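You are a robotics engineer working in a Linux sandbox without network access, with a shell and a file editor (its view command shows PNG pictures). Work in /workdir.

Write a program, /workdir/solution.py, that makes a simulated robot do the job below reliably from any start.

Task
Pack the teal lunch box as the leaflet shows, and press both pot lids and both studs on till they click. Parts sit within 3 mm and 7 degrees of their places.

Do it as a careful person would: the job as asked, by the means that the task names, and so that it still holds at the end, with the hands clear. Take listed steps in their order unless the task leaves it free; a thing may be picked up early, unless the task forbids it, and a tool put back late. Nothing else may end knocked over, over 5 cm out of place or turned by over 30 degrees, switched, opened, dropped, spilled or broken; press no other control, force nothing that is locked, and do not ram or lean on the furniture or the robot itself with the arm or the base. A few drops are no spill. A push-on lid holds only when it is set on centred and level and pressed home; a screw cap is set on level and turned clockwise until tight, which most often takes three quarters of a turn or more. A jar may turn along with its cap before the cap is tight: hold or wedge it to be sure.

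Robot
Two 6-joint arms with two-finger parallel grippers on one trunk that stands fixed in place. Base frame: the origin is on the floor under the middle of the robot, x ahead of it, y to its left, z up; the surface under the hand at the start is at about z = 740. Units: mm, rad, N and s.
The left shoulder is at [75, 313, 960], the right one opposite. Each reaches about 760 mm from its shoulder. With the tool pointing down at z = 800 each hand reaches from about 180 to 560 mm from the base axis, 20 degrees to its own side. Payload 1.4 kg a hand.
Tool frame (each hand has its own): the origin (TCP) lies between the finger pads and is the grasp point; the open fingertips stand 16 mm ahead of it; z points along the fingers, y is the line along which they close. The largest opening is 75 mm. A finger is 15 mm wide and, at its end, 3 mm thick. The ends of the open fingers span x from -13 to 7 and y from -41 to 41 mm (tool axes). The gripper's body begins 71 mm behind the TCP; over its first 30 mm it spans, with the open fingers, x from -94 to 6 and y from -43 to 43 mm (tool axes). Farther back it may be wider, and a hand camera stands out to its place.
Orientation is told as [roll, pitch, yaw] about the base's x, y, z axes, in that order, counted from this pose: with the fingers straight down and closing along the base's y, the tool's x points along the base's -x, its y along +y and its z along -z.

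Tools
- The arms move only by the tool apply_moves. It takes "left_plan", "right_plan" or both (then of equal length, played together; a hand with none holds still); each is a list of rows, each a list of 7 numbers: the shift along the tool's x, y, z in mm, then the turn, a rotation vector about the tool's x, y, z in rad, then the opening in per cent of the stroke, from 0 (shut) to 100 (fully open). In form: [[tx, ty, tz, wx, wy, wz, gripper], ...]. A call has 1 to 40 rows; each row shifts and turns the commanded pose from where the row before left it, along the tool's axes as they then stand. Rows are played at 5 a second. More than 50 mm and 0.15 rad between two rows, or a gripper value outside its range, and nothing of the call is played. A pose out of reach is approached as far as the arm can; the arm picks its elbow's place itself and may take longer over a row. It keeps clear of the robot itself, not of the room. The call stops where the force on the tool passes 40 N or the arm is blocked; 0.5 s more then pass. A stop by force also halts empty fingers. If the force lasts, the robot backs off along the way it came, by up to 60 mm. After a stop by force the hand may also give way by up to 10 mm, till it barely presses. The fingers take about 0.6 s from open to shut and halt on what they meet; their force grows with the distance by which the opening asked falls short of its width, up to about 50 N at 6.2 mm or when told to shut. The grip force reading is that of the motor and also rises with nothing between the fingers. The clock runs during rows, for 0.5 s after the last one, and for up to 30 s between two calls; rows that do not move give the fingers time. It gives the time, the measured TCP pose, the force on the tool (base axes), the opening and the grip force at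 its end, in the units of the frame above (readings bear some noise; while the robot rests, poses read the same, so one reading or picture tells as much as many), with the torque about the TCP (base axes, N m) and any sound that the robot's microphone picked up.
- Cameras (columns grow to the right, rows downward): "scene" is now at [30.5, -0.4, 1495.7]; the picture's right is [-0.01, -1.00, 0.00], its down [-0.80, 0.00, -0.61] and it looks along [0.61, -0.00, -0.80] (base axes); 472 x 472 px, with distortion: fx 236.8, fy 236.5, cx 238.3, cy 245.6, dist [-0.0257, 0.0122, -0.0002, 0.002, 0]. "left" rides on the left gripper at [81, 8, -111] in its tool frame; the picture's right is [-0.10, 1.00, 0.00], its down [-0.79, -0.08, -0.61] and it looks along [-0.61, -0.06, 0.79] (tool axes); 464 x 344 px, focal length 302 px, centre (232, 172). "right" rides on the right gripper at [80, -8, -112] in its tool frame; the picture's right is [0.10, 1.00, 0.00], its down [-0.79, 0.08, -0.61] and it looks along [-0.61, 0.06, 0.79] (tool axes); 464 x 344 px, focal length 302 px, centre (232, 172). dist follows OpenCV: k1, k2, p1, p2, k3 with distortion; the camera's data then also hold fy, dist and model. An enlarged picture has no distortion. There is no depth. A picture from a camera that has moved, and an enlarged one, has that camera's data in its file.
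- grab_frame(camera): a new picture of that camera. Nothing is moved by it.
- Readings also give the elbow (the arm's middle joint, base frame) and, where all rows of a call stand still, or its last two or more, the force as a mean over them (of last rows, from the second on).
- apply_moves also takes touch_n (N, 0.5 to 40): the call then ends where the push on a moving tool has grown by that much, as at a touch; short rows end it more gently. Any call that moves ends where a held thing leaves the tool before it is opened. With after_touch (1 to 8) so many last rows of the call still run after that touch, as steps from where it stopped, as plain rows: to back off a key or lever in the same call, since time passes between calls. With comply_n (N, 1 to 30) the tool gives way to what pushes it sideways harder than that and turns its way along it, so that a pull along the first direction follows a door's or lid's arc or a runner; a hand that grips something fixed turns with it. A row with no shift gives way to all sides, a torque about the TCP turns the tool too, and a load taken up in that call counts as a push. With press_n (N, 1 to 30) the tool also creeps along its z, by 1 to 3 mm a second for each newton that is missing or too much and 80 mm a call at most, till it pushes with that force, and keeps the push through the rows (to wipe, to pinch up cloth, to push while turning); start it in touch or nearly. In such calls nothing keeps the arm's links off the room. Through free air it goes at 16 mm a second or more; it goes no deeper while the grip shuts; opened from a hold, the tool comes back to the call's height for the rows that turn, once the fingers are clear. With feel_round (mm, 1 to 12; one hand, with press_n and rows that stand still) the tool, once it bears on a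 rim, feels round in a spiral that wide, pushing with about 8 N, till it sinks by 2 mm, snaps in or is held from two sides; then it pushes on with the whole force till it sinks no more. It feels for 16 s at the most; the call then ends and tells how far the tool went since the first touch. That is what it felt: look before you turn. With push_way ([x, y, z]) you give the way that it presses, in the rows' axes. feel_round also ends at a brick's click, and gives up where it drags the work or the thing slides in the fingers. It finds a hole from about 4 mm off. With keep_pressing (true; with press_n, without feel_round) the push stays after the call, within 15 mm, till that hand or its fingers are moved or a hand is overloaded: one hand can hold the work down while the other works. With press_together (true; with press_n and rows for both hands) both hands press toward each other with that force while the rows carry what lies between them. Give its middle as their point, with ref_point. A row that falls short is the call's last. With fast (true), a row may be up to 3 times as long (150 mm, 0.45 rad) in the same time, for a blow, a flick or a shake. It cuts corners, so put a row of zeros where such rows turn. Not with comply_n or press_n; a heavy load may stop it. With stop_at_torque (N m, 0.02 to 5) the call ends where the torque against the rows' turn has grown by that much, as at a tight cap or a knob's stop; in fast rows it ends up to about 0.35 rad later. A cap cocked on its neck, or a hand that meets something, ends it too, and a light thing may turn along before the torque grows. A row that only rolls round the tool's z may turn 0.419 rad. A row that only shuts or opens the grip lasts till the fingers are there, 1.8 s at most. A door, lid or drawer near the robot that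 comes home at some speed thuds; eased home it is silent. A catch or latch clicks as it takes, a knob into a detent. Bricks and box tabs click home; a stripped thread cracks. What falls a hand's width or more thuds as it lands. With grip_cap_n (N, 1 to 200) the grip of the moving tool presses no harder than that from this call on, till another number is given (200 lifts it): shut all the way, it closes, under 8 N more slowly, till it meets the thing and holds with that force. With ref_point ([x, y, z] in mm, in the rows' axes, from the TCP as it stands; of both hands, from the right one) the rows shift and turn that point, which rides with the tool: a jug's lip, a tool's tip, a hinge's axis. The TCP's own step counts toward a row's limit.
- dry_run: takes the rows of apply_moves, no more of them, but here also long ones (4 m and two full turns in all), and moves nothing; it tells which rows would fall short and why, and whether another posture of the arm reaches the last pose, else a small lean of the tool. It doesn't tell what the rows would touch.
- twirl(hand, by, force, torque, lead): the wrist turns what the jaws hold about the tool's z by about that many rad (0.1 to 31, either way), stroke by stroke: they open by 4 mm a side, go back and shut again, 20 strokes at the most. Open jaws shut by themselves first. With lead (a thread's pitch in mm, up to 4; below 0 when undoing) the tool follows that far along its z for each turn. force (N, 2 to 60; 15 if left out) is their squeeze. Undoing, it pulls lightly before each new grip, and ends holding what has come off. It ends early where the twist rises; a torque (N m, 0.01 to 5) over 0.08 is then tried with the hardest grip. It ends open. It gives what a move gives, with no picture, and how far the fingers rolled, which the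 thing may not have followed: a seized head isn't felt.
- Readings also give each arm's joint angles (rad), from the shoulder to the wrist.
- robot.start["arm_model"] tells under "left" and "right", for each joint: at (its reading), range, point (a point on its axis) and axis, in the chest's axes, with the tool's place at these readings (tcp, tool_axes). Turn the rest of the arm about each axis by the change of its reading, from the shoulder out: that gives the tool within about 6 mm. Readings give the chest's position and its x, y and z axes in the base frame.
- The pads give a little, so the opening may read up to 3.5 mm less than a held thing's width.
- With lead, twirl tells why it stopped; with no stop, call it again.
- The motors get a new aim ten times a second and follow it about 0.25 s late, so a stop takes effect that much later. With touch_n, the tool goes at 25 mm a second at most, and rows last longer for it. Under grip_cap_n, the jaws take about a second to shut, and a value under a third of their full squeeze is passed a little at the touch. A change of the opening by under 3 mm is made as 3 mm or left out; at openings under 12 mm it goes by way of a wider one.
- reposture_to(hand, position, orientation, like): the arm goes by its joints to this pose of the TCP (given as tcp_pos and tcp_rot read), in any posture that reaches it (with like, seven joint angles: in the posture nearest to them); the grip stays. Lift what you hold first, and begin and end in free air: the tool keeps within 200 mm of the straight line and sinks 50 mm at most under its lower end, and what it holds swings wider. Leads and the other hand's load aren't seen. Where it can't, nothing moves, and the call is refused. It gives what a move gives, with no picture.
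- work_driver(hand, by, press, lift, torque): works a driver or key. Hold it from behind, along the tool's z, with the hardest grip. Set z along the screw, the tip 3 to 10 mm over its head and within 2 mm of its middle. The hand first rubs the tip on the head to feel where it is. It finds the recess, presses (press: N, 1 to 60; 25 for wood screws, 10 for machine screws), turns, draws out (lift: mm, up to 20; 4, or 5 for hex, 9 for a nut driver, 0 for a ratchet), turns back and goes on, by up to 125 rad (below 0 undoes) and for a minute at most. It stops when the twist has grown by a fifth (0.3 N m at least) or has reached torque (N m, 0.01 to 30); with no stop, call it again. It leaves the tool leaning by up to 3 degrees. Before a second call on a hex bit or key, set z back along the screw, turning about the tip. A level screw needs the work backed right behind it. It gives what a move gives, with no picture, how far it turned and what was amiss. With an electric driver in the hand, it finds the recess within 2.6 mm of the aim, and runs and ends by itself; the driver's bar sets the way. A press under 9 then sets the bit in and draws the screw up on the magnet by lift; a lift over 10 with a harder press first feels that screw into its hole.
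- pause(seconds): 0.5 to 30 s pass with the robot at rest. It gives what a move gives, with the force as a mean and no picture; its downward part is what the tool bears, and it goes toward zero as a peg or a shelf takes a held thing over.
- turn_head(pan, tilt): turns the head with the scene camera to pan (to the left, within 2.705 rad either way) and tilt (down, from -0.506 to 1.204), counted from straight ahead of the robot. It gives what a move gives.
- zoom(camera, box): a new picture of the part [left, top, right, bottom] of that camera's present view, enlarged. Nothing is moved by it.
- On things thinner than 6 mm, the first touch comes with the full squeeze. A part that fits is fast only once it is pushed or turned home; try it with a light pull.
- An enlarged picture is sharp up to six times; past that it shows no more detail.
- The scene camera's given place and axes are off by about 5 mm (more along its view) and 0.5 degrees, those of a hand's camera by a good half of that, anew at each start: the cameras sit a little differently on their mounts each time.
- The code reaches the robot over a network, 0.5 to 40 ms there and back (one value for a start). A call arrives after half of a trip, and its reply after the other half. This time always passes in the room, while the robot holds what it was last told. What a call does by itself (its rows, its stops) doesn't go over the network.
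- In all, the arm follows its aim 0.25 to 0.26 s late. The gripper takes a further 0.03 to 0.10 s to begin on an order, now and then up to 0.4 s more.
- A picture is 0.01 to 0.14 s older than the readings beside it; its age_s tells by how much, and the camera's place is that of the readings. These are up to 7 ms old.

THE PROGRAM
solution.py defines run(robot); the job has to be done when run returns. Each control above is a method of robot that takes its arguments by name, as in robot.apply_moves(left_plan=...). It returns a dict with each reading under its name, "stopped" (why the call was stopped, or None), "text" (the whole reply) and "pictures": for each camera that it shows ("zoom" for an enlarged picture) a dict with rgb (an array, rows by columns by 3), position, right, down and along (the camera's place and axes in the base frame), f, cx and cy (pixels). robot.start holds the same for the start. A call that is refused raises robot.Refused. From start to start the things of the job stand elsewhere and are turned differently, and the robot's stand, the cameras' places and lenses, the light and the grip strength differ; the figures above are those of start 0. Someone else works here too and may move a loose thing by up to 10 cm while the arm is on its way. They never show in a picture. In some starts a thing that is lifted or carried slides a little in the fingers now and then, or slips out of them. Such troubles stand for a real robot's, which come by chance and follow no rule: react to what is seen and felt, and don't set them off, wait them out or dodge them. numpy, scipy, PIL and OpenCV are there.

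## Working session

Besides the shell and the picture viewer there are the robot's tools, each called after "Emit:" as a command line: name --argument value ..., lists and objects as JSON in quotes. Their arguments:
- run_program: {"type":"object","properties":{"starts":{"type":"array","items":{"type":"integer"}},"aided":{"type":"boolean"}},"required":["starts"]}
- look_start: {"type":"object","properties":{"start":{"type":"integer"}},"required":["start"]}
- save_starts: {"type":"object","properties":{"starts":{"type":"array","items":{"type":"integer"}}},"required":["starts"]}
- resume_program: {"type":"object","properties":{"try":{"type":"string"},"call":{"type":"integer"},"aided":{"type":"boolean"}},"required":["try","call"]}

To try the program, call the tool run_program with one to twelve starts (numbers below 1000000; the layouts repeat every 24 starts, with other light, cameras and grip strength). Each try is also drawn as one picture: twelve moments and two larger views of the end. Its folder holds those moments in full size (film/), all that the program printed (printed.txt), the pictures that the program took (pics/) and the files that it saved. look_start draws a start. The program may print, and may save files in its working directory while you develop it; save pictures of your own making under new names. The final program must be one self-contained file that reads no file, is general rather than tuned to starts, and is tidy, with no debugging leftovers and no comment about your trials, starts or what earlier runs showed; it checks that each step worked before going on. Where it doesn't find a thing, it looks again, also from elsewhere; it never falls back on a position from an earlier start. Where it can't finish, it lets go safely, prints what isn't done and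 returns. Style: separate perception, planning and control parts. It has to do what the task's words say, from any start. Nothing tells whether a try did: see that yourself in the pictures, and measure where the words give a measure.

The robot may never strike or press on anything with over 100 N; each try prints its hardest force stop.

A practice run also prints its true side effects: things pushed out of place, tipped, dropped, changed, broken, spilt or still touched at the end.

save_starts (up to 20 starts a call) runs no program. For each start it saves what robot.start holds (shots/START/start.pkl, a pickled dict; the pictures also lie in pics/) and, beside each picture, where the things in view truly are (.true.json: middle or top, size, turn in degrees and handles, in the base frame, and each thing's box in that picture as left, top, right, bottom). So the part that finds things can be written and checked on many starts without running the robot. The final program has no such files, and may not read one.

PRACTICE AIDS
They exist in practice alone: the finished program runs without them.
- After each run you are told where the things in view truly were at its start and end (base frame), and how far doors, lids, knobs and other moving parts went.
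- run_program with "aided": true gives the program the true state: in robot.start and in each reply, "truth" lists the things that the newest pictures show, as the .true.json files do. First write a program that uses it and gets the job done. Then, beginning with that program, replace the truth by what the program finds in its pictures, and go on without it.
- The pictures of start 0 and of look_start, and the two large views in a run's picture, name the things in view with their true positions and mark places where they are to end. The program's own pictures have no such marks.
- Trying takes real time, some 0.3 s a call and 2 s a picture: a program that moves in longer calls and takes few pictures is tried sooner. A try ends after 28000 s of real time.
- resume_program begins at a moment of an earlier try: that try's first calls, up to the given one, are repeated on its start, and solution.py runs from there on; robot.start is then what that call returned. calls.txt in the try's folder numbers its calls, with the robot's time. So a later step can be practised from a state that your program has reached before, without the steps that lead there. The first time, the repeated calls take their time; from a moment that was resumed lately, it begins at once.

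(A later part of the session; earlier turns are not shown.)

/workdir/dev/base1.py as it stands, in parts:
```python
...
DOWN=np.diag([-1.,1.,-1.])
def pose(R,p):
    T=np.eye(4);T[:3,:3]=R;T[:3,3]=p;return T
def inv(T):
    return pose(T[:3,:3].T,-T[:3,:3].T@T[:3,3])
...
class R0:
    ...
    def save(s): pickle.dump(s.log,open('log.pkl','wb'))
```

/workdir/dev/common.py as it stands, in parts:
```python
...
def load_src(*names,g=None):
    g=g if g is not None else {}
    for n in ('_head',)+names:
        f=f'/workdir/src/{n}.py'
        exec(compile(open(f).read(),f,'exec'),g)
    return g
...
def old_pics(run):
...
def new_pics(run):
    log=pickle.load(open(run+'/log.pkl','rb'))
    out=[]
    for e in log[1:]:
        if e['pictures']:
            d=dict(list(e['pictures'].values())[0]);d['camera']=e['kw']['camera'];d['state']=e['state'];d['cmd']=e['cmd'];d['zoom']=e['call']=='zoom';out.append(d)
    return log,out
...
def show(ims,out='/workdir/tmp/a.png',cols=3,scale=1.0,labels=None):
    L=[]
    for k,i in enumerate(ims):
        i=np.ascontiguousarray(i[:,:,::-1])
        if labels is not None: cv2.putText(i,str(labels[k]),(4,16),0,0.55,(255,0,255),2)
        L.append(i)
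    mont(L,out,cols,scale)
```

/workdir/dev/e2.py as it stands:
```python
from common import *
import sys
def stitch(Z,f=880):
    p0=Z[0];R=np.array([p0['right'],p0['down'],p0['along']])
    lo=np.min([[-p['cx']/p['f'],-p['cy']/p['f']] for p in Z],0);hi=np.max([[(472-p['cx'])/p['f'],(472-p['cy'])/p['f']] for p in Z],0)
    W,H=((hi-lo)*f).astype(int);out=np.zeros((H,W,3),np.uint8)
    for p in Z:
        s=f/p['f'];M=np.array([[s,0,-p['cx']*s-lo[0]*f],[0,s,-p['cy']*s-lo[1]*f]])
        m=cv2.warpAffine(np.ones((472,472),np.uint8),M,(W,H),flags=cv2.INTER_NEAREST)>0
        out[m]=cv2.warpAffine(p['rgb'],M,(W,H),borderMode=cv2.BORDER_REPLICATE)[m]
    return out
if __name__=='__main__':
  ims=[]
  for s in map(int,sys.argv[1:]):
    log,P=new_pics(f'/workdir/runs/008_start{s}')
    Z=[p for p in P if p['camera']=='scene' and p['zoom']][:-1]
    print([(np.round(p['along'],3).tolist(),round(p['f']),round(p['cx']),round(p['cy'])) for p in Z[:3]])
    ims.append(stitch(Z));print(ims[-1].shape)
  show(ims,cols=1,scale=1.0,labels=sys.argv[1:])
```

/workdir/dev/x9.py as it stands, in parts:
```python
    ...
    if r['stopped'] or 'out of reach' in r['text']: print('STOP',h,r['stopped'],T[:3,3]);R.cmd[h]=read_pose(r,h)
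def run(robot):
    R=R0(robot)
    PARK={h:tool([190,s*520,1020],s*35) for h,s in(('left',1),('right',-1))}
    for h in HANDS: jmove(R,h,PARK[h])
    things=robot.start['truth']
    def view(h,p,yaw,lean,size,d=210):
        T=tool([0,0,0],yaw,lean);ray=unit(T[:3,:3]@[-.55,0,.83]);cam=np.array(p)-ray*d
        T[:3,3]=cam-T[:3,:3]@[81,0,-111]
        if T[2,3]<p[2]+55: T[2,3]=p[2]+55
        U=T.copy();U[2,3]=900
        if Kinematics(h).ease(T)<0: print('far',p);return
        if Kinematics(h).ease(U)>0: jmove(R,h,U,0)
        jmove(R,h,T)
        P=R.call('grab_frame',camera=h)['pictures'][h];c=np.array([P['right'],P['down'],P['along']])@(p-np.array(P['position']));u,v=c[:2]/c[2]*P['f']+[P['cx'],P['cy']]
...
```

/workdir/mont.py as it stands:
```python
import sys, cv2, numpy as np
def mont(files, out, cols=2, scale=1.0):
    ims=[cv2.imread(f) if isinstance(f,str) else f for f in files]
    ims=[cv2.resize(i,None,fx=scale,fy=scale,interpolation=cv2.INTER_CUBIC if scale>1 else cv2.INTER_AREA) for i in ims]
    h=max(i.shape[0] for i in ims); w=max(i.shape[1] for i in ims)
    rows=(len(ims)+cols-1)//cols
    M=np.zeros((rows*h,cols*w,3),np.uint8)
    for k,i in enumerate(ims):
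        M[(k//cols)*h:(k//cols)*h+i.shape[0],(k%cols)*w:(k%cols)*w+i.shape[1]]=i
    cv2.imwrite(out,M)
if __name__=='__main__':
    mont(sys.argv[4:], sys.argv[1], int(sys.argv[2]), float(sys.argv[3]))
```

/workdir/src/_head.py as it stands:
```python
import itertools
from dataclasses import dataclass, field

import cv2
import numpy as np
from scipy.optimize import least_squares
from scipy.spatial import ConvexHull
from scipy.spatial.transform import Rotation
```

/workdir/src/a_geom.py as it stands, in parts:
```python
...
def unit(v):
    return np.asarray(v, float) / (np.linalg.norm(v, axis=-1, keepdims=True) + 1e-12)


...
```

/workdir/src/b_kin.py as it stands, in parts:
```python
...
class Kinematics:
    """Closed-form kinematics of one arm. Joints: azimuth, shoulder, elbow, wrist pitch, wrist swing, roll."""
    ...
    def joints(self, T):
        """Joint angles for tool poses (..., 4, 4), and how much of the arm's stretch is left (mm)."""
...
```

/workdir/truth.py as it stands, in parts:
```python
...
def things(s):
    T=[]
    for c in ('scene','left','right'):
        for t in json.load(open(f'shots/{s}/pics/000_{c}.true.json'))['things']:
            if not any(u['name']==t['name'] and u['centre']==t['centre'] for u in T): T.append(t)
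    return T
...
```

Emit:
run_program --starts '[0]' --aided true

```text
start 0: the program crashed; ended at 30 s after 33 calls; force stops 0; side effects: none; picture: runs/009_start0/film.png
truly, at the start (base frame, mm): teal lunch box middle [513.0, 111.0, 765.0], turned -93.0 degrees; ice pack middle [618.0, 487.0, 775.0], turned -90.0 degrees; divider middle [546.0, 315.0, 775.0], turned -90.0 degrees; divider middle [581.0, 315.0, 775.0], turned -90.0 degrees; divider middle [616.0, 315.0, 775.0], turned -90.0 degrees; ham sandwich middle [531.0, 603.0, 769.0], turned 77.0 degrees; ham sandwich middle [368.0, 158.0, 763.0], turned -69.0 degrees; cheese block middle [685.0, 529.0, 762.0], turned 81.0 degrees; flapjack middle [458.0, 307.0, 771.0], turned -90.0 degrees; cucumber chunk middle [341.0, 349.0, 762.0], turned 36.0 degrees; red pot middle [542.0, 475.0, 771.0], turned -90.0 degrees; yellow pot middle [542.0, 393.0, 771.0], turned -90.0 degrees; clear lunch box lid middle [566.0, -203.0, 778.0], turned -90.0 degrees; red pot lid middle [452.0, -88.0, 756.0], turned -90.0 degrees; yellow pot lid middle [323.0, 53.0, 746.0], turned -1.0 degrees; press stud middle [373.0, -265.0, 750.0], turned -69.0 degrees
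truly, at the end (base frame, mm): teal lunch box middle [513.0, 111.0, 765.0], turned -93.0 degrees; ice pack middle [618.0, 487.0, 775.0], turned -90.0 degrees; divider middle [546.0, 315.0, 775.0], turned -90.0 degrees; divider middle [581.0, 315.0, 775.0], turned -90.0 degrees; divider middle [616.0, 315.0, 775.0], turned -90.0 degrees; ham sandwich middle [531.0, 603.0, 769.0], turned 77.0 degrees; ham sandwich middle [368.0, 158.0, 763.0], turned -69.0 degrees; cheese block middle [685.0, 529.0, 762.0], turned 81.0 degrees; flapjack middle [458.0, 307.0, 771.0], turned -90.0 degrees; cucumber chunk middle [341.0, 349.0, 762.0], turned 36.0 degrees; red pot middle [542.0, 475.0, 771.0], turned -90.0 degrees; yellow pot middle [542.0, 393.0, 771.0], turned -90.0 degrees; clear lunch box lid middle [566.0, -203.0, 778.0], turned -90.0 degrees; red pot lid middle [452.0, -88.0, 756.0], turned -90.0 degrees; yellow pot lid middle [323.0, 53.0, 746.0], turned -1.0 degrees; press stud middle [373.0, -265.0, 750.0], turned -69.0 degrees
far [685. 529. 762.]
Traceback (most recent call last):
  File "solution.py", line 282, in run
    R.move('left',shift(*d)@R.cmd['left'])
                  ~~~~~^^^^
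  File "solution.py", line 44, in shift
    return pose(p=(x, y, z))
TypeError: pose() missing 1 required positional argument: 'R'
```

```bash
cd /workdir; python3 - <<'E'
s=open('dev/base1.py').read()
s=s.replace("def pose(R,p):\n    T=np.eye(4);T[:3,:3]=R;T[:3,3]=p;return T\n","def pose(R=np.eye(3),p=(0,0,0)):\n    T=np.eye(4);T[:3,:3]=R;T[:3,3]=p;return T\n")
open('dev/base1.py','w').write(s)
s=open('dev/x9.py').read()
s=s.replace("def run(robot):\n    R=R0(robot)\n","def run(robot):\n    R=R0(robot)\n    try: go(robot,R)\n    finally: R.save()\ndef go(robot,R):\n")
open('dev/x9.py','w').write(s)
E
cat src/_head.py src/a_geom.py src/b_kin.py dev/base1.py dev/x9.py > solution.py
```

```text
(no output)
```

Emit:
run_program --starts '[0]' --aided true

```text
start 0: the program ran to its end; ended at 99 s after 204 calls; force stops 0; side effects: none; picture: runs/010_start0/film.png
truly, at the start (base frame, mm): teal lunch box middle [513.0, 111.0, 765.0], turned -93.0 degrees; ice pack middle [618.0, 487.0, 775.0], turned -90.0 degrees; divider middle [546.0, 315.0, 775.0], turned -90.0 degrees; divider middle [581.0, 315.0, 775.0], turned -90.0 degrees; divider middle [616.0, 315.0, 775.0], turned -90.0 degrees; ham sandwich middle [531.0, 603.0, 769.0], turned 77.0 degrees; ham sandwich middle [368.0, 158.0, 763.0], turned -69.0 degrees; cheese block middle [685.0, 529.0, 762.0], turned 81.0 degrees; flapjack middle [458.0, 307.0, 771.0], turned -90.0 degrees; cucumber chunk middle [341.0, 349.0, 762.0], turned 36.0 degrees; red pot middle [542.0, 475.0, 771.0], turned -90.0 degrees; yellow pot middle [542.0, 393.0, 771.0], turned -90.0 degrees; clear lunch box lid middle [566.0, -203.0, 778.0], turned -90.0 degrees; red pot lid middle [452.0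, -88.0, 756.0], turned -90.0 degrees; yellow pot lid middle [323.0, 53.0, 746.0], turned -1.0 degrees; press stud middle [373.0, -265.0, 750.0], turned -69.0 degrees
truly, at the end (base frame, mm): teal lunch box middle [513.0, 111.0, 765.0], turned -93.0 degrees; ice pack middle [618.0, 487.0, 775.0], turned -90.0 degrees; divider middle [546.0, 315.0, 775.0], turned -90.0 degrees; divider middle [581.0, 315.0, 775.0], turned -90.0 degrees; divider middle [616.0, 315.0, 775.0], turned -90.0 degrees; ham sandwich middle [531.0, 603.0, 769.0], turned 77.0 degrees; ham sandwich middle [368.0, 158.0, 763.0], turned -69.0 degrees; flapjack middle [458.0, 307.0, 771.0], turned -90.0 degrees; cucumber chunk middle [341.0, 349.0, 762.0], turned 36.0 degrees; red pot middle [542.0, 475.0, 771.0], turned -90.0 degrees; yellow pot middle [542.0, 393.0, 771.0], turned -90.0 degrees; clear lunch box lid middle [566.0, -203.0, 778.0], turned -90.0 degrees; red pot lid middle [452.0, -88.0, 756.0], turned -90.0 degrees; yellow pot lid middle [323.0, 53.0, 746.0], turned -1.0 degrees; press stud middle [373.0, -265.0, 750.0], turned -69.0 degrees; press stud middle [318.0, -347.0, 750.0], turned 124.0 degrees
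far [685. 529. 762.]
```

```bash
cd /workdir/dev; cat > e7.py <<'E'
from common import *
load_src('a_geom','b_kin',g=globals())
def rp(r,h): return pose(Rotation.from_euler('xyz',r[h+'_tcp_rot']).as_matrix()@DOWN, r[h+'_tcp_pos'])
log,P=new_pics('/workdir/runs/010_start0')
show([p['rgb'][::-1,::-1] for p in P if p['zoom']],cols=4,labels=range(20))
K=Kinematics('left');prev=None
for e in log:
    if e['call'] in('apply_moves','pause') and (e['call']=='pause' or len(e['kw'].get('left_plan',[]))==1) and e['n']>30:
        C=e['cmd']['left'];T=rp(e,'left')
        if prev is not None: print(e['n'],'dcmd',(C-prev[0])[:3,3].round(1),'dread',(T-prev[1])[:3,3].round(1),'err',(T-C)[:3,3].round(1),'dq',((K.joints(C)[0]-K.joints(prev[0])[0])*1e3).round(0),'eq',((K.joints(T)[0]-K.joints(C)[0])*1e3).round(1),e['left_ft_force'])
        prev=C,T
print([e['text'] for e in log if e['call']=='dry_run'][9])
E
python3 e7.py
```

```text
35 dcmd [1. 0. 0.] dread [-0.4 -0.3 -1. ] err [-1.5  0.7  1.1] dq [ 1.  5. -8.  4.  0.  1.] eq [ 1.8 -8.5 10.9 -2.5  5.4  6.7] [-3.3, 2.1, 0.0]
36 dcmd [1. 0. 0.] dread [0.8 0.4 0. ] err [-1.7  1.1  1.1] dq [ 1.  5. -8.  4.  0.  1.] eq [  2.8 -10.5  14.5  -4.4   6.5   7.7] [-4.2, 0.7, -0.9]
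37 dcmd [1. 0. 0.] dread [ 1.5 -0.7  0. ] err [-1.2  0.4  1.1] dq [ 1.  5. -9.  4.  0.  1.] eq [  1.2 -11.8  16.7  -9.2   5.1   6.4] [-4.9, 1.8, 0.7]
38 dcmd [1. 0. 0.] dread [ 1.9 -0.8 -0.1] err [-0.3 -0.4  1. ] dq [ 1.  5. -9.  4.  0.  1.] eq [  0.6 -10.4  14.8 -12.    5.8   4.9] [-5.5, 1.9, 0.0]
39 dcmd [-1.  0.  0.] dread [-0.1 -0.1  0.2] err [ 0.6 -0.5  1.2] dq [-1. -5.  9. -4. -0. -1.] eq [ 1.  -6.1  6.2 -7.7  5.8  5.3] [0.5, -0.3, 0.3]
40 dcmd [-1.  0.  0.] dread [-2.1  0.5 -1.5] err [-0.5  0.  -0.3] dq [-1. -5.  9. -4. -0. -1.] eq [ 1.3 -2.2  5.3 -3.5  6.3  6.3] [3.1, -1.2, 0.2]
41 dcmd [-1.  0.  0.] dread [-2.2  0.1 -1.5] err [-1.7  0.1 -1.8] dq [-1. -5.  8. -4. -0. -1.] eq [ 1.  -0.9  9.  -3.4  6.8  5.6] [4.6, -1.2, 0.2]
42 dcmd [-1.  0.  0.] dread [-0.1 -0.2  0.6] err [-0.8 -0.1 -1.2] dq [-1. -5.  8. -4. -0. -1.] eq [1.1 2.1 1.2 0.4 6.5 5.8] [4.7, -1.2, 0.3]
43 dcmd [-1.  0.  0.] dread [-1.4 -0.1 -0.3] err [-1.2 -0.2 -1.5] dq [-1. -5.  8. -4. -0. -1.] eq [ 0.7  1.8  3.  -0.1  6.7  5.4] [4.4, -1.5, 0.0]
44 dcmd [0. 0. 0.] dread [-0.1  0.   0. ] err [-1.3 -0.2 -1.5] dq [0. 0. 0. 0. 0. 0.] eq [ 0.7  1.3  3.9 -0.5  6.7  5.3] [4.9, -1.1, -1.0]
45 dcmd [0. 1. 0.] dread [-0.7  1.4 -0.4] err [-2.   0.2 -1.9] dq [ 2. -2.  3. -1.  0.  2.] eq [ 1.1 -2.3 11.8 -4.8  6.5  3.7] [5.5, -2.6, -0.9]
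46 dcmd [0. 1. 0.] dread [-0.5  0.7  0.6] err [-2.5 -0.1 -1.3] dq [ 2. -2.  3. -1.  0.  2.] eq [ 0.1 -4.5 13.4 -4.   6.3  2.8] [4.4, -1.2, -0.6]
47 dcmd [0. 1. 0.] dread [ 0.4  0.7 -0.5] err [-2.1 -0.4 -1.8] dq [ 2. -2.  3. -1.  0.  2.] eq [-0.1 -0.7  8.7 -2.1  6.4  1.6] [4.1, -1.2, 1.7]
48 dcmd [ 0. -1.  0.] dread [ 0.6 -1.   0.9] err [-1.5 -0.4 -0.9] dq [-2.  2. -3.  1. -0. -2.] eq [ 0.1 -0.9  5.3 -0.5  5.8  1.9] [-2.6, 1.6, -0.4]
49 dcmd [ 0. -1.  0.] dread [ 0.  -0.5 -0.1] err [-1.5  0.1 -1. ] dq [-2.  2. -3.  1. -0. -2.] eq [ 0.5 -3.5 10.3 -4.6  4.7  4.3] [0.2, -0.7, 0.7]
50 dcmd [ 0. -1.  0.] dread [-0.2 -1.1 -0.1] err [-1.7  0.  -1.1] dq [-2.  2. -3.  1. -0. -2.] eq [ 0.1 -4.2 12.  -5.6  4.8  4.9] [-2.1, 1.8, -0.5]
51 dcmd [0. 0. 6.] dread [1.5 0.1 5. ] err [-0.2  0.1 -2.1] dq [  0.  -4. -18.  21.   0.   0.] eq [ 1.8  0.   8.4 -8.8  6.2  5.7] [-1.5, -0.6, -1.2]
52 dcmd [ 0.  0. -6.] dread [-1.3 -0.1 -3.9] err [-1.5  0.   0. ] dq [  0.   4.  18. -21.   0.   0.] eq [ 0.3 -4.   7.2 -1.   4.6  4.1] [3.3, -1.5, 0.2]
53 dcmd [ 0.  0. -2.] dread [-0.2  0.3 -2.1] err [-1.7  0.3 -0.1] dq [ 0.  1.  6. -7.  0.  0.] eq [ 0.8 -5.3 10.  -2.5  4.7  4.6] [1.7, -0.7, 2.1]
54 dcmd [ 0.  0. -2.] dread [ 0.3 -0.6 -1.5] err [-1.4 -0.3  0.4] dq [ 0.  1.  6. -7.  0.  0.] eq [ 0.2 -6.3  9.7 -3.8  6.1  5.1] [0.5, 0.7, 1.3]
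55 dcmd [ 0.  0. -2.] dread [-0.1  0.7 -1.6] err [-1.5  0.4  0.8] dq [ 0.  1.  5. -7.  0.  0.] eq [ 1.5 -8.1 11.4 -3.6  6.1  5.5] [0.1, -1.0, 0.7]
56 dcmd [  0.   0. -15.] dread [  1.4  -1.2 -14.1] err [-0.1 -0.8  1.7] dq [  0.  13.  37. -50.   0.   0.] eq [ 0.1 -0.9 -5.1  5.8  5.9  4. ] [0.2, -0.2, 1.3]
57 dcmd [0. 0. 2.] dread [-0.7 -0.1 -0.1] err [-0.8 -0.9 -0.4] dq [ 0. -2. -5.  7.  0.  0.] eq [-0.4  0.3  1.2  0.1  6.6  4.4] [-1.2, 0.6, -0.5]
58 dcmd [0. 0. 2.] dread [ 0.3 -0.3  0.8] err [-0.5 -1.2 -1.6] dq [ 0. -2. -5.  7.  0.  0.] eq [-1.   1.   4.8 -6.   5.7  3. ] [0.1, -0.1, -2.2]
59 dcmd [0. 0. 2.] dread [-0.5  0.8  1.8] err [-1.  -0.4 -1.8] dq [ 0. -2. -5.  7.  0.  0.] eq [ 0.3 -2.3 11.5 -9.5  5.9  4.2] [1.1, 0.3, -2.3]
60 dcmd [ 0.  0. 15.] dread [ 0.7  0.7 14.1] err [-0.3  0.3 -2.7] dq [  0. -11. -40.  51.   0.   0.] eq [  2.2  -0.1  11.1 -11.3   5.9   4.1] [-3.3, 1.2, -1.0]
61 dcmd [ 0.3 -0.3  1.3] dread [ 0.6 -0.3  2. ] err [ 0.   0.3 -2. ] dq [-0.  1. -6.  6. -0. -0.] eq [  2.1  -1.3  10.3 -11.2   5.3   4.2] [-0.2, -0.5, -0.8]
62 dcmd [ 0.2 -1.1  0.7] dread [ 0.1 -0.9  1.2] err [-0.1  0.4 -1.5] dq [-2.  2. -7.  5. -0. -2.] eq [  2.3  -2.4  10.4 -10.3   5.5   5.4] [-0.9, 0.2, -0.8]
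63 dcmd [ 2.6  1.9 -1.4] dread [2.3 1.1 1.5] err [-0.4 -0.4  1.4] dq [  5.  10. -13.   2.   1.   5.] eq [  0.8 -11.   14.1 -10.5   5.1   1.1] [-5.4, 0.5, -0.7]
64 dcmd [-2.5 -1.2  0.1] dread [-1.3 -0.8 -0.9] err [0.9 0.1 0.4] dq [ -4. -10.  18.  -7.  -1.  -4.] eq [ 2.2  0.1 -1.8 -1.5  5.   4.3] [2.0, -0.4, 0.4]
65 dcmd [-11.6  -1.1  -6.2] dread [-12.6  -0.5  -7.6] err [-0.1  0.7 -0.9] dq [-10. -46. 106. -60.  -2. -10.] eq [ 3.2  3.8 -2.6  2.5  6.7  6.9] [7.1, -2.5, -1.2]
66 dcmd [-3.7 -2.7 -1.6] dread [-4.7 -2.  -2.3] err [-1.2  1.4 -1.7] dq [ -8. -10.  24. -13.  -1.  -8.] eq [3.5 1.7 4.  0.4 5.7 8. ] [-0.8, -0.6, -1.0]
67 dcmd [ 2.1  5.2 -0.6] dread [2.5 3.8 0.6] err [-0.7 -0.  -0.4] dq [12.  1.  0. -2.  2. 12.] eq [ 1.6  1.7 -1.2  3.5  5.3 -1.6] [-2.9, 0.6, -1.1]
68 dcmd [ 6.8 -3.3  1.8] dread [ 7.8 -2.8  3. ] err [0.3 0.5 0.8] dq [ -2.  33. -65.  32.  -0.  -2.] eq [  3.   -8.7  12.3 -10.9   4.7  -0.6] [-6.8, 2.4, -0.6]
69 dcmd [ 4.5  0.5 -3.7] dread [ 4.8 -0.3 -3.7] err [ 0.5 -0.3  0.8] dq [  4.  22. -25.   2.   1.   4.] eq [ 1.7 -6.5  8.2 -9.   4.4 -2.9] [-4.1, 1.6, -0.9]
70 dcmd [-0.9 -0.5  0.2] dread [-1.5 -0.9 -0.7] err [-0.  -0.7 -0.1] dq [-2. -4.  6. -2. -0. -2.] eq [ 0.1 -2.5  4.8 -5.2  4.  -1.7] [3.3, -0.4, 0.5]
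71 dcmd [-1.  -0.2 -0.2] dread [-1.7  0.2 -1.3] err [-0.7 -0.3 -1.2] dq [-1. -4.  8. -4. -0. -1.] eq [ 0.4  1.   3.3 -1.8  3.7 -1.7] [6.3, -3.2, -0.3]
72 dcmd [0.5 0.2 0.4] dread [0.4 0.3 0.1] err [-0.9 -0.2 -1.5] dq [ 1.  2. -5.  3.  0.  1.] eq [ 0.5  0.4  5.3 -3.2  3.6 -2.6] [-0.1, -0.2, -1.5]
73 dcmd [-2.  -0.4  2.4] dread [-0.2 -0.5  2.8] err [ 0.9 -0.3 -1. ] dq [ -2. -10.   8.   2.  -0.  -2.] eq [ 1.5  1.8  0.9 -5.8  4.2 -0.3] [3.9, -0.7, -0.7]
74 dcmd [ 4.5 -3.8  4.5] dread [ 4.4 -2.9  5.2] err [ 0.8  0.6 -0.4] dq [ -4.  23. -59.  37.  -1.  -4.] eq [  3.3  -5.8  12.  -13.9   5.8   5.6] [-7.1, 3.3, -0.6]
75 dcmd [4.  2.3 0.8] dread [3.6 1.1 1.7] err [ 0.4 -0.7  0.5] dq [  7.  15. -30.  14.   1.   7.] eq [  0.7  -6.6   9.8 -10.5   4.5  -1.9] [-5.5, 1.8, 0.2]
76 dcmd [-0.9  4.4  5.9] dread [-0.9  4.9  1.7] err [ 0.4 -0.2 -3.6] dq [  8. -15.   4.  11.   1.   8.] eq [  1.2   3.8   7.9 -11.8   2.4  -3.8] [1.0, -1.1, -0.8]
77 dcmd [14.4 10.5  2.9] dread [14.2 11.3  7.7] err [0.2 0.6 1.2] dq [  30.   55. -111.   54.    5.   29.] eq [ 1.6 -8.4 10.5 -7.7 -0.2 -3.1] [-7.5, 1.1, -1.4]
78 dcmd [-9.7 -0.   5.3] dread [-10.9   0.9   2.6] err [-1.   1.6 -1.5] dq [ -6. -53.  74. -21.  -1.  -6.] eq [ 2.2 -1.9  9.3 -3.5 -0.6  2. ] [6.6, -1.3, 0.6]
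79 dcmd [-10.3   3.2   3.4] dread [-10.4   3.    4. ] err [-1.1  1.4 -0.9] dq [  0. -56.  86. -29.   0.   0.] eq [ 1.9 -2.1  7.2 -1.3 -0.6  1.6] [6.0, -1.6, 0.2]
80 dcmd [0. 0. 0.] dread [-0.2 -0.1  0. ] err [-1.3  1.3 -0.9] dq [0. 0. 0. 0. 0. 0.] eq [ 1.7 -0.6  4.7  1.7 -0.1  1.4] [4.2, -1.5, 0.5]
left hand would fall short: row 1, 2, 3, 4, 5, 6, 7, 8 (row 1: joint 6 at its end (1 is at the shoulder); short by 32.0 mm and 0.192 rad; no clear posture reaches the last pose from here)
```

View /workdir/tmp/a.png

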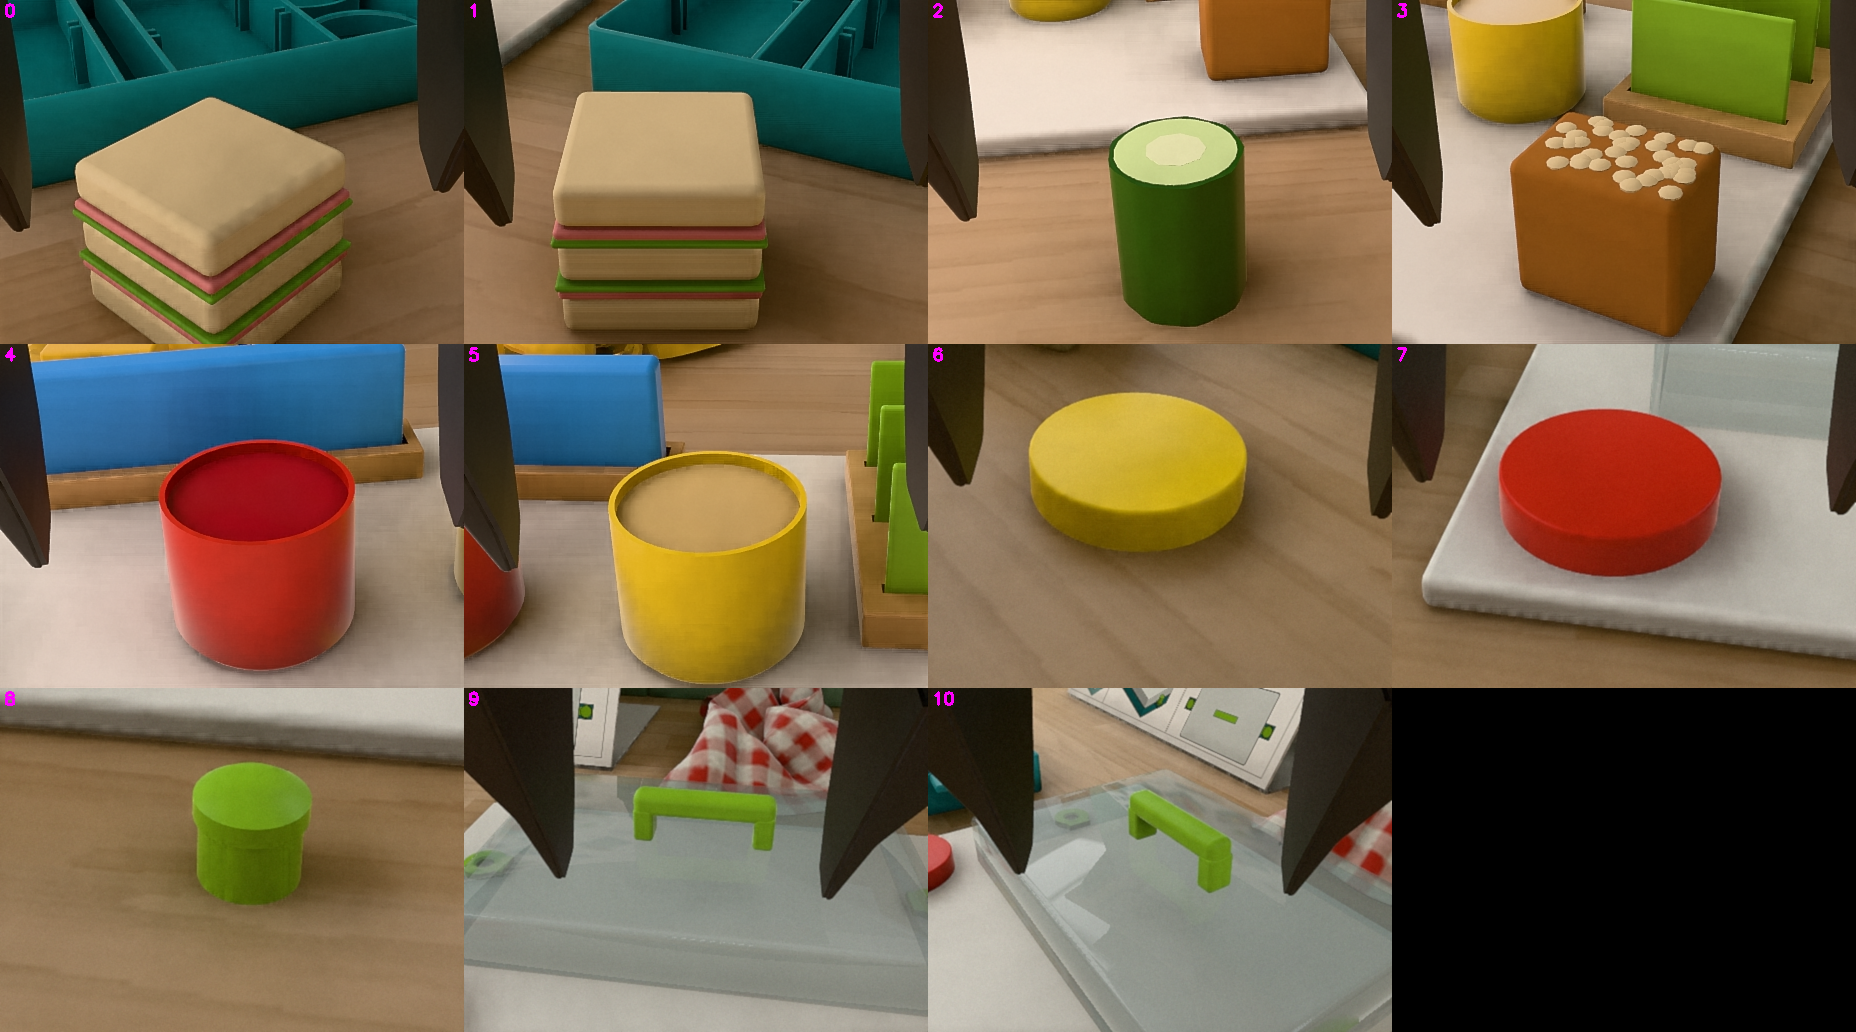

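```bash
cd /workdir/dev; cat > e8.py <<'E'
from common import *
import re
log,P=new_pics('/workdir/runs/010_start0')
xs=(330,280,250,230,210,190,170,150);o={}
for e in log:
    if e['call']=='dry_run':
        m=re.search(r'\(row (\d): ([^;]*); short by ([\d.]+) mm and ([\d.]+)',e['text'])
        y,z,*ori=e['probe']
        o.setdefault((y,z),[]).append('ok' if not m else (f"{xs[int(m[1])-1]+float(m[3]):.0f}" if 'body' in m[2] else m[2][:7].replace(' ','')+'@'+str(xs[int(m[1])-1])))
print('          ',*[str(k).replace(' ','').ljust(12) for k in ((0,0,0),(90,0,0),(-90,0,0),(0,-25,0),(90,0,25),(90,0,-25),(45,0,0),(-45,0,0))])
for k,v in o.items(): print(str(k).ljust(10),*[x.ljust(12) for x in v])
print(set(re.sub(r'[\d.]+,? ?','',e['text']) for e in log if e['call']=='dry_run'))
print([k for k in log[-1]])
E
python3 e8.py
```

```text
           (0,0,0)      (90,0,0)     (-90,0,0)    (0,-25,0)    (90,0,25)    (90,0,-25)   (45,0,0)     (-45,0,0)   
(0, 765)   171          joint6@330   230          159          joint6@330   joint6@330   212          214         
(0, 850)   171          joint6@330   209          joint4@330   joint6@330   joint6@330   200          200         
(0, 930)   ok           joint6@330   ok           joint4@330   joint4@330   joint6@330   ok           ok          
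(150, 765) 171          joint6@250   229          157          202          joint6@280   211          214         
(150, 850) 172          joint6@250   211          179          209          joint6@280   200          200         
(150, 930) ok           joint6@250   ok           joint4@330   joint4@330   joint6@280   ok           ok          
(300, 765) 207          229          229          158          202          joint3@230   211          214         
(300, 850) 227          211          211          179          209          228          200          200         
(300, 930) 182          185          183          ok           169          217          161          162         
(450, 765) 172          ok           joint6@250   158          ok           231          157          214         
(450, 850) 172          ok           joint6@250   177          ok           177          ok           200         
(450, 930) ok           ok           joint6@250   joint4@330   joint4@330   ok           ok           ok          
{"left hand would fall short: row (row : the arm would meet the robot's body; short by mm and rad; no clear posture reaches the last pose from here; it does with the tool turned by [---] rad about the base axes)", "left hand would fall short: row (row : the arm would meet the robot's body; short by mm and rad; no clear posture reaches the last pose from here; it does with the tool turned by [] rad about the base axes)", 'every row is in reach', "left hand would fall short: row (row : the arm would meet the robot's body; short by mm and rad; no clear posture reaches the last pose from here; it does with the tool turned by [-] rad about the base axes)", 'left hand would fall short: row (row : joint at its end (is at the shoulder); short by mm and rad; no clear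 posture reaches the last pose from here)', 'left hand would fall short: row (row : joint at its end (is at the shoulder); short by mm and rad; another posture of the arm reaches the last pose)', "left hand would fall short: row (row : the arm would meet the robot's body; short by mm and rad; no clear posture reaches the last pose from here; it does with the tool turned by [--] rad about the base axes)", 'left hand would fall short: row (row : joint at its end (is at the shoulder); short by mm and rad; no clear posture reaches the last pose from here; it does with the tool turned by [] rad about the base axes)', 'left hand would fall short: row (row : joint at its end (is at the shoulder); short by mm and rad; no clear posture reaches the last pose from here; it does with the tool turned by [-] rad about the base axes)', "left hand would fall short: row (row : the arm would meet the robot's body; short by mm and rad; no clear posture reaches the last pose from here)"}
['stopped', 'text', 'every row is in reach', 'truth', 'pictures', 'call', 'n', 'kw', 'cmd', 'state', 'probe']
```

```bash
cd /workdir/dev
cat > e9.py <<'E'
from e2 import *
load_src('a_geom',g=globals())
log,P=new_pics('/workdir/runs/008_start0')
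Z=[p for p in P if p['camera']=='scene' and p['zoom']][:-1];p0=Z[0];f=880
lo=np.min([[-p['cx']/p['f'],-p['cy']/p['f']] for p in Z],0);R=np.array([p0['right'],p0['down'],p0['along']]).T
def back(u,v,z):
    d=R@np.r_[np.array([u,v])/f+lo,1];return (p0['position']+d*(z-p0['position'][2])/d[2]).round(1)
print('food board',[back(*q,750) for q in((286,321),(615,320),(655,132),(378,131))])
print('lid board',[back(*q,750) for q in((954,318),(1282,316),(1228,129),(947,129))])
print('table',[back(*q,740) for q in((92,607),(395,0),(1235,10),(1418,577))])
print('leaflet',[back(*q,740) for q in((638,63),(998,74))],'cloth',back(475,88,740),back(1025,103,740))
print('lid',back(995,280,762),back(843,411,752),'platform',back(800,584,893))
for s in range(12):
    T=pickle.load(open(f'/workdir/runs/008_start{s}/things.pkl','rb'))
    print(s,[(t['name'],t['centre'],t['size'],t['yaw']) for t in T if 'board' in t['name'] or 'leaf' in t['name'] or 'cloth' in t['name']],[(t['centre'],t['yaw']) for t in T if t['name'] in('teal lunch box','flapjack')])
E
python3 e9.py
cat > e10.py <<'E'
from common import *
log,P=old_pics('/workdir/runs/006_start0') if 0 else (None,None)
import glob
print(sorted(glob.glob('/workdir/runs/006_start0/pics/*.png')))
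E
python3 e10.py | sed 's#/workdir/runs/006_start0/pics/##g'
```

```text
food board [array([411.6, 574.9, 750. ]), array([411.2, 267.6, 750. ]), array([637.6, 267.8, 750. ]), array([640.5, 570.6, 750. ])]
lid board [array([411.7, -49.6, 750. ]), array([ 412.4, -357.4,  750. ]), array([ 638.9, -358.5,  750. ]), array([640.4, -51. , 750. ])]
table [array([171.4, 630.5, 740. ]), array([860.4, 632.4, 740. ]), array([ 837.4, -415.4,  740. ]), array([ 188. , -409.3,  740. ])]
leaflet [array([750.6, 308.8, 740. ]), array([ 731.1, -114. ,  740. ])] cloth [712.  489.4 740. ] [ 686.2 -141.5  740. ]
lid [445.3 -89.3 762. ] [321.5  51.  752. ] platform [153.9  64.2 893. ]
0 [] [([513.0, 111.0, 765.0], -93.0), ([458.0, 307.0, 771.0], -90.0)]
1 [] [([515.0, 12.0, 765.0], -90.0), ([463.0, 200.0, 771.0], -91.0)]
2 [] [([465.0, 162.0, 765.0], -90.0), ([408.0, 357.0, 771.0], -90.0)]
3 [] [([455.0, -44.0, 765.0], -91.0), ([408.0, 157.0, 771.0], -90.0)]
4 [] [([491.0, 107.0, 765.0], -93.0), ([458.0, 307.0, 771.0], -90.0)]
5 [] [([504.0, 16.0, 765.0], -93.0), ([458.0, 207.0, 771.0], -90.0)]
6 [] [([470.0, 63.0, 765.0], -86.0), ([408.0, 257.0, 771.0], -90.0)]
7 [] [([515.0, 112.0, 765.0], -90.0), ([458.0, 307.0, 771.0], -90.0)]
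8 [] [([462.0, 63.0, 765.0], -88.0), ([408.0, 257.0, 771.0], -90.0)]
9 [] [([515.0, -38.0, 765.0], -90.0), ([476.0, 150.0, 771.0], -87.0)]
10 [] [([515.0, 12.0, 765.0], -90.0), ([468.0, 209.0, 771.0], -91.0)]
11 [] [([489.0, 10.0, 765.0], -88.0), ([458.0, 207.0, 771.0], -90.0)]
['000_left.png', '000_right.png', '000_scene.png', '002_right.png', '003_zoom.png', '005_right.png', '006_zoom.png', '009_right.png', '010_zoom.png', '012_right.png', '013_zoom.png', '014_zoom.png', '016_right.png', '017_zoom.png', '020_right.png', '021_zoom.png', '025_left.png', '026_zoom.png', '027_zoom.png', '030_left.png', '031_zoom.png', '032_zoom.png', '034_left.png', '035_zoom.png', '038_left.png', '039_zoom.png', '041_left.png', '042_zoom.png', '045_left.png', '046_zoom.png', '048_left.png', '050_left.png', '053_left.png', '055_left.png', '059_right.png', '061_right.png', '063_right.png', '066_right.png', '068_right.png', '071_right.png']
```

```bash
cd /workdir/runs/006_start0/pics; python3 /workdir/mont.py /workdir/tmp/a.png 4 1.0 013_zoom.png 014_zoom.png 017_zoom.png 021_zoom.png 035_zoom.png 039_zoom.png 042_zoom.png 046_zoom.png
```

```text
(no output)
```

View /workdir/tmp/a.png

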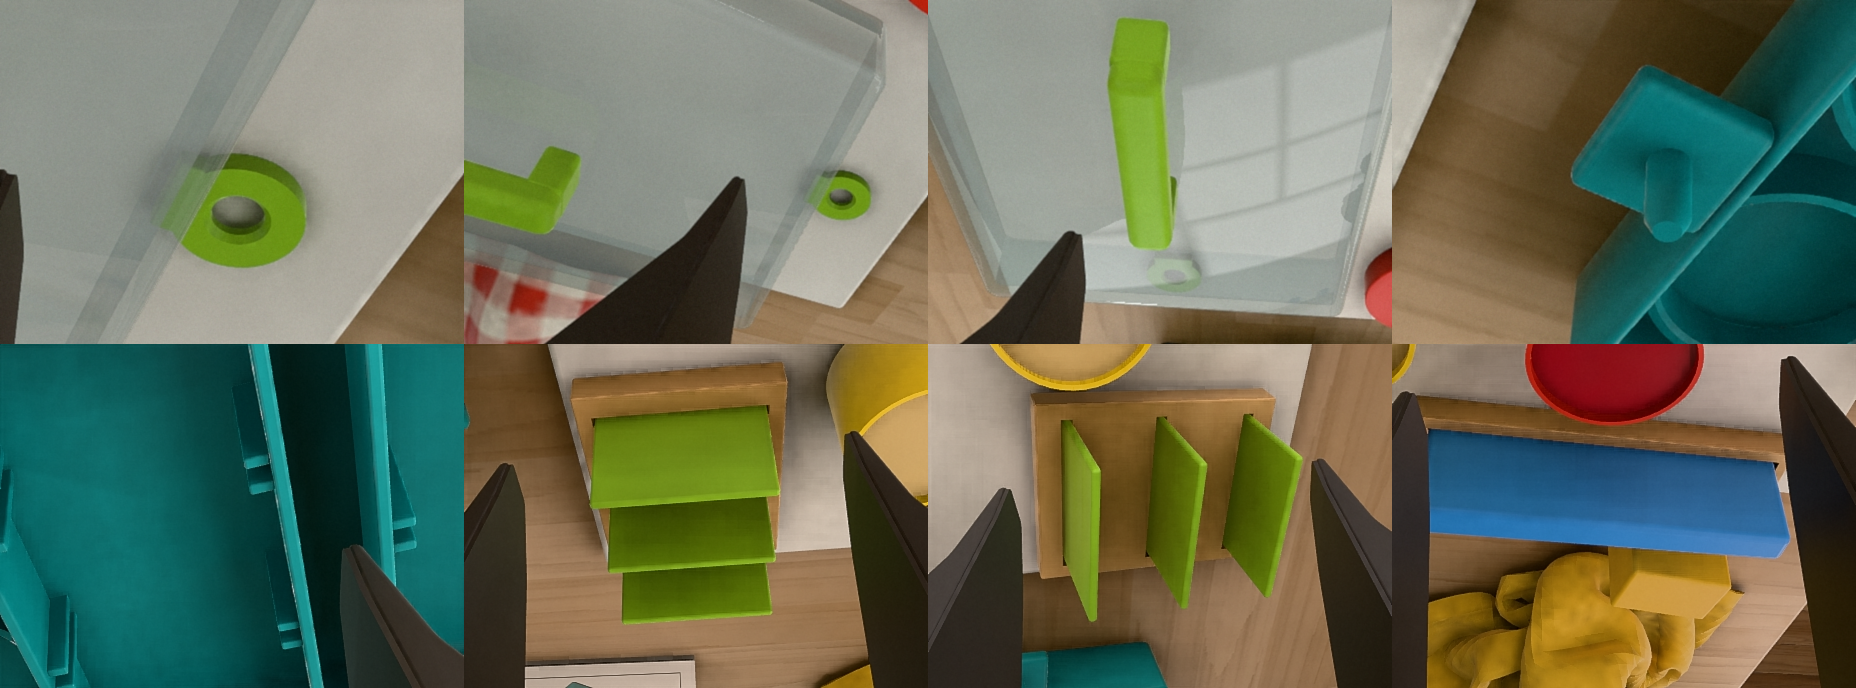

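```bash
cd /workdir/dev; cat > col1.py <<'E'
from e2 import *
load_src('a_geom',g=globals())
import collections
S=collections.defaultdict(list);REF=np.array([180,140,100.])
for s in range(12):
    log,P=new_pics(f'/workdir/runs/008_start{s}')
    Z=[p for p in P if p['camera']=='scene' and p['zoom']][:-1];p0=Z[0];f=880
    lo=np.min([[-p['cx']/p['f'],-p['cy']/p['f']] for p in Z],0);R=np.array([p0['right'],p0['down'],p0['along']]).T
    im=stitch(Z).astype(np.float32)
    def pix(X):
        c=(np.array(X,float)-p0['position'])@R;return ((c[...,:2]/c[...,2:]-lo)*f)
    def get(X):
        u=pix(X).astype(int);u=u[(u[:,0]>=0)&(u[:,1]>=0)&(u[:,0]<im.shape[1])&(u[:,1]<im.shape[0])];return im[u[:,1],u[:,0]]
    T=pickle.load(open(f'/workdir/runs/008_start{s}/things.pkl','rb'));B=T[0]['centre']
    tb=get([[x,B[1]+y,740] for x in range(200,340,6) for y in range(-450,450,10)]);ref=np.median(tb,0);print(s,ref,end=' ')
    g=REF/ref;im*=g
    S['table'].append(get([[x,B[1]+y,740] for x in range(200,340,6) for y in range(-450,450,10)]))
    for t in T:
        if t['tilt']>5: continue
        c=np.array(t['centre']);h=t['size'][2]/2;r=min(t['size'][:2])/2
        if t['name']=='divider': S['divider'].append(get(c+[[0,y,z] for y in range(-18,18,2) for z in range(10,18)]));continue
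        if 'clear' in t['name']: S['clear'].append(get(c+[[x,y,2] for y in range(-80,80,4) for x in range(-60,-20,4)]));continue
        S[t['name']+' top'].append(get(c+[[x*r/12,y*r/12,h] for x in range(-4,5) for y in range(-4,5)]))
        d=unit((p0['position']-c)*[1,1,0]);S[t['name']+' side'].append(get(c+d*r+[[0,y*r/12,z*h/12] for z in range(-4,5) for y in range(-4,5)]))
        if t['name']=='flapjack': S['white'].append(get(c+[[x,y,-21] for x in range(-35,0,3) for y in range(50,90,3)]))
print()
for k,v in S.items():
    c=np.vstack(v);h=cv2.cvtColor((c/255).astype(np.float32)[None],cv2.COLOR_RGB2HSV)[0];H=(h[:,0]+30)%360-30
    print(k.ljust(22),'H',np.percentile(H,[3,15,50,85,97]).round(0),'S',np.percentile(h[:,1],[3,15,50,85,97]),'V',np.percentile(h[:,2],[3,15,50,85,97]))
E
python3 col1.py
```

```text
0 [150. 120.  88.] 1 [177. 137.  94.] 2 [192. 149. 109.] 3 [131. 100.  66.] 4 [155. 122.  79.] 5 [161. 122.  84.] 6 [171. 133.  90.] 7 [134. 107.  73.] 8 [202. 162. 119.] 9 [209. 163. 122.] 10 [181. 136.  93.] 11 [129.  94.  58.] 
table                  H [26. 28. 30. 31. 38.] S [0.31 0.37 0.44 0.5  0.68] V [0.56 0.64 0.71 0.87 1.  ]
teal lunch box top     H [168. 175. 178. 182. 184.] S [0.68 0.84 0.94 0.98 1.  ] V [0.1  0.2  0.32 0.43 0.51]
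teal lunch box side    H [154. 172. 176. 180. 184.] S [0.58 0.76 0.85 0.94 1.  ] V [0.2  0.28 0.37 0.48 0.57]
ice pack top           H [ 21.  27. 210. 213. 218.] S [0.06 0.26 0.49 0.7  0.8 ] V [0.13 0.62 0.83 1.01 1.06]
ice pack side          H [ 32. 206. 208. 211. 212.] S [0.46 0.54 0.73 0.79 0.8 ] V [0.53 0.61 0.69 0.82 1.06]
divider                H [67. 69. 73. 75. 76.] S [0.65 0.8  0.92 0.97 0.99] V [0.42 0.47 0.57 0.7  0.84]
ham sandwich top       H [34. 36. 37. 39. 42.] S [0.26 0.28 0.32 0.36 0.38] V [0.3  0.89 1.02 1.11 1.21]
ham sandwich side      H [16. 26. 37. 49. 65.] S [0.13 0.37 0.52 0.72 0.9 ] V [0.26 0.38 0.62 0.84 1.01]
cheese block top       H [36. 37. 39. 43. 43.] S [0.48 0.54 0.67 0.86 0.89] V [0.86 0.89 1.01 1.13 1.18]
cheese block side      H [36. 40. 41. 42. 43.] S [0.49 0.85 0.96 0.98 1.  ] V [0.57 0.61 0.66 0.9  1.02]
flapjack top           H [29. 31. 34. 38. 41.] S [0.3  0.34 0.41 0.75 0.83] V [0.66 0.72 0.88 1.05 1.14]
flapjack side          H [30. 30. 32. 33. 33.] S [0.84 0.86 0.89 0.94 0.96] V [0.49 0.52 0.57 0.63 0.65]
white                  H [-17.  16.  33.  39.  82.] S [0.04 0.08 0.14 0.16 0.88] V [0.24 0.86 1.   1.12 1.16]
cucumber chunk top     H [54. 57. 65. 72. 80.] S [0.16 0.18 0.24 0.31 0.33] V [0.84 0.86 1.02 1.1  1.25]
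cucumber chunk side    H [63. 70. 78. 85. 88.] S [0.6  0.7  0.89 0.96 1.  ] V [0.18 0.2  0.23 0.3  0.35]
red pot top            H [-5. -4. -1.  0.  2.] S [0.51 0.54 0.58 0.89 0.93] V [0.62 0.7  0.82 0.91 0.94]
red pot side           H [ 7.  8. 10. 13. 16.] S [0.51 0.8  0.88 0.98 1.  ] V [0.39 0.48 0.62 0.77 0.85]
yellow pot top         H [34. 36. 37. 38. 39.] S [0.36 0.41 0.47 0.52 0.56] V [0.78 0.86 0.9  1.03 1.08]
yellow pot side        H [41. 44. 45. 47. 48.] S [0.61 0.77 0.88 0.93 0.95] V [0.5  0.62 0.74 0.87 0.94]
clear                  H [ 41.  46.  51.  73. 217.] S [0.01 0.03 0.08 0.12 0.14] V [0.63 0.66 0.69 0.74 0.83]
red pot lid top        H [ 6.  7.  8.  9. 10.] S [0.88 0.9  0.94 0.97 0.98] V [0.74 0.8  0.83 0.86 0.88]
red pot lid side       H [-1.  6.  8. 22. 29.] S [0.08 0.2  0.88 0.94 0.96] V [0.53 0.61 0.76 0.84 0.88]
yellow pot lid top     H [44. 46. 48. 49. 49.] S [0.78 0.8  0.93 0.97 0.98] V [0.86 0.88 0.97 1.   1.02]
yellow pot lid side    H [32. 37. 46. 48. 49.] S [0.23 0.66 0.89 0.97 1.  ] V [0.45 0.55 0.81 0.99 1.05]
press stud top         H [31. 38. 76. 77. 78.] S [0.12 0.54 0.8  0.85 0.89] V [0.21 0.57 0.73 0.77 0.79]
press stud side        H [36. 64. 73. 76. 78.] S [0.45 0.73 0.84 0.94 0.98] V [0.35 0.45 0.55 0.76 0.81]
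```

```bash
cd /workdir/dev; cat > col2.py <<'E'
from e2 import *
COL={'teal':((162,197,10),(.3,1,.12),(.06,2,.04)),'blue':((201,224,6),(.33,1,.12),(.25,2,.1)),'lime':((62,100,6),(.5,1,.15),(.3,2,.1)),
'green':((58,125,6),(.5,1,.15),(.05,.4,.1)),'pale':((52,100,6),(.13,.42,.06),(.7,2,.1)),'red':((-16,15,5),(.48,1,.1),(.25,2,.1)),
'yellow':((37.5,54,2.5),(.62,1,.1),(.35,2,.1)),'brown':((22,34,3),(.76,1,.08),(.25,.85,.1)),'bread':((34.5,48,2),(.22,.62,.06),(.4,2,.1)),
'ham':((-15,20,4),(.3,.75,.1),(.3,1,.1)),'white':((-40,330,1),(0,.17,.05),(.72,2,.12)),'black':((-40,330,1),(0,.45,.15),(0,.3,.08))}
DR={'teal':(0,150,150),'blue':(0,80,255),'lime':(130,255,0),'green':(0,90,0),'pale':(200,255,200),'red':(255,0,0),'yellow':(255,230,0),'brown':(130,60,0),'bread':(255,190,130),'ham':(255,120,200),'white':(255,255,255),'black':(0,0,0)}
def win(x,lo,hi,soft): return np.clip((x-lo)/soft+1,0,1)*np.clip((hi-x)/soft+1,0,1)
def cls(im,ref):
    im=cv2.GaussianBlur(im.astype(np.float32),(0,0),.7)*np.float32(np.array([180,140,100])/ref/255);h=cv2.cvtColor(im,cv2.COLOR_RGB2HSV);h[...,0]=(h[...,0]+30)%360-30
    M=np.array([win(h[...,0],*a)*win(h[...,1],*b)*win(h[...,2],*c) for a,b,c in COL.values()])
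    o=np.array(list(DR.values()))[M.argmax(0)]*1.;m=M.max(0)[...,None];return (o*m+(1-m)*110).astype(np.uint8)
if __name__=='__main__':
  ims=[]
  for s in (2,9,11,4):
    log,P=new_pics(f'/workdir/runs/008_start{s}')
    Z=[p for p in P if p['camera']=='scene' and p['zoom']][:-1];im=stitch(Z)
    H,W=im.shape[:2];ref=np.median(im[int(H*.55):int(H*.8),int(W*.25):int(W*.7)].reshape(-1,3),0)
    ims.append(cv2.resize(cls(im[:,int(W*.1):int(W*.87)],ref),(950,500),interpolation=cv2.INTER_AREA))
  log,P=new_pics('/workdir/runs/010_start0')
  Z=[p for p in P if p['zoom']]
  for ks in((0,2),(3,5),(6,9),(4,8)):
    o=[]
    for k in ks:
        q=Z[0] if k<6 else Z[6];ref=np.median(q['rgb'][:60,:80].reshape(-1,3),0);o.append(cls(Z[k]['rgb'][::-1,::-1],ref))
    ims.append(np.hstack(o))
  a=np.vstack([np.hstack(ims[:2]),np.hstack(ims[2:4])]);b=np.vstack([np.hstack(ims[4:6]),np.hstack(ims[6:])]);a=a[:,:1856]
  show([np.vstack([a,b])],cols=1)
E
python3 col2.py
```

```text
(no output)
```

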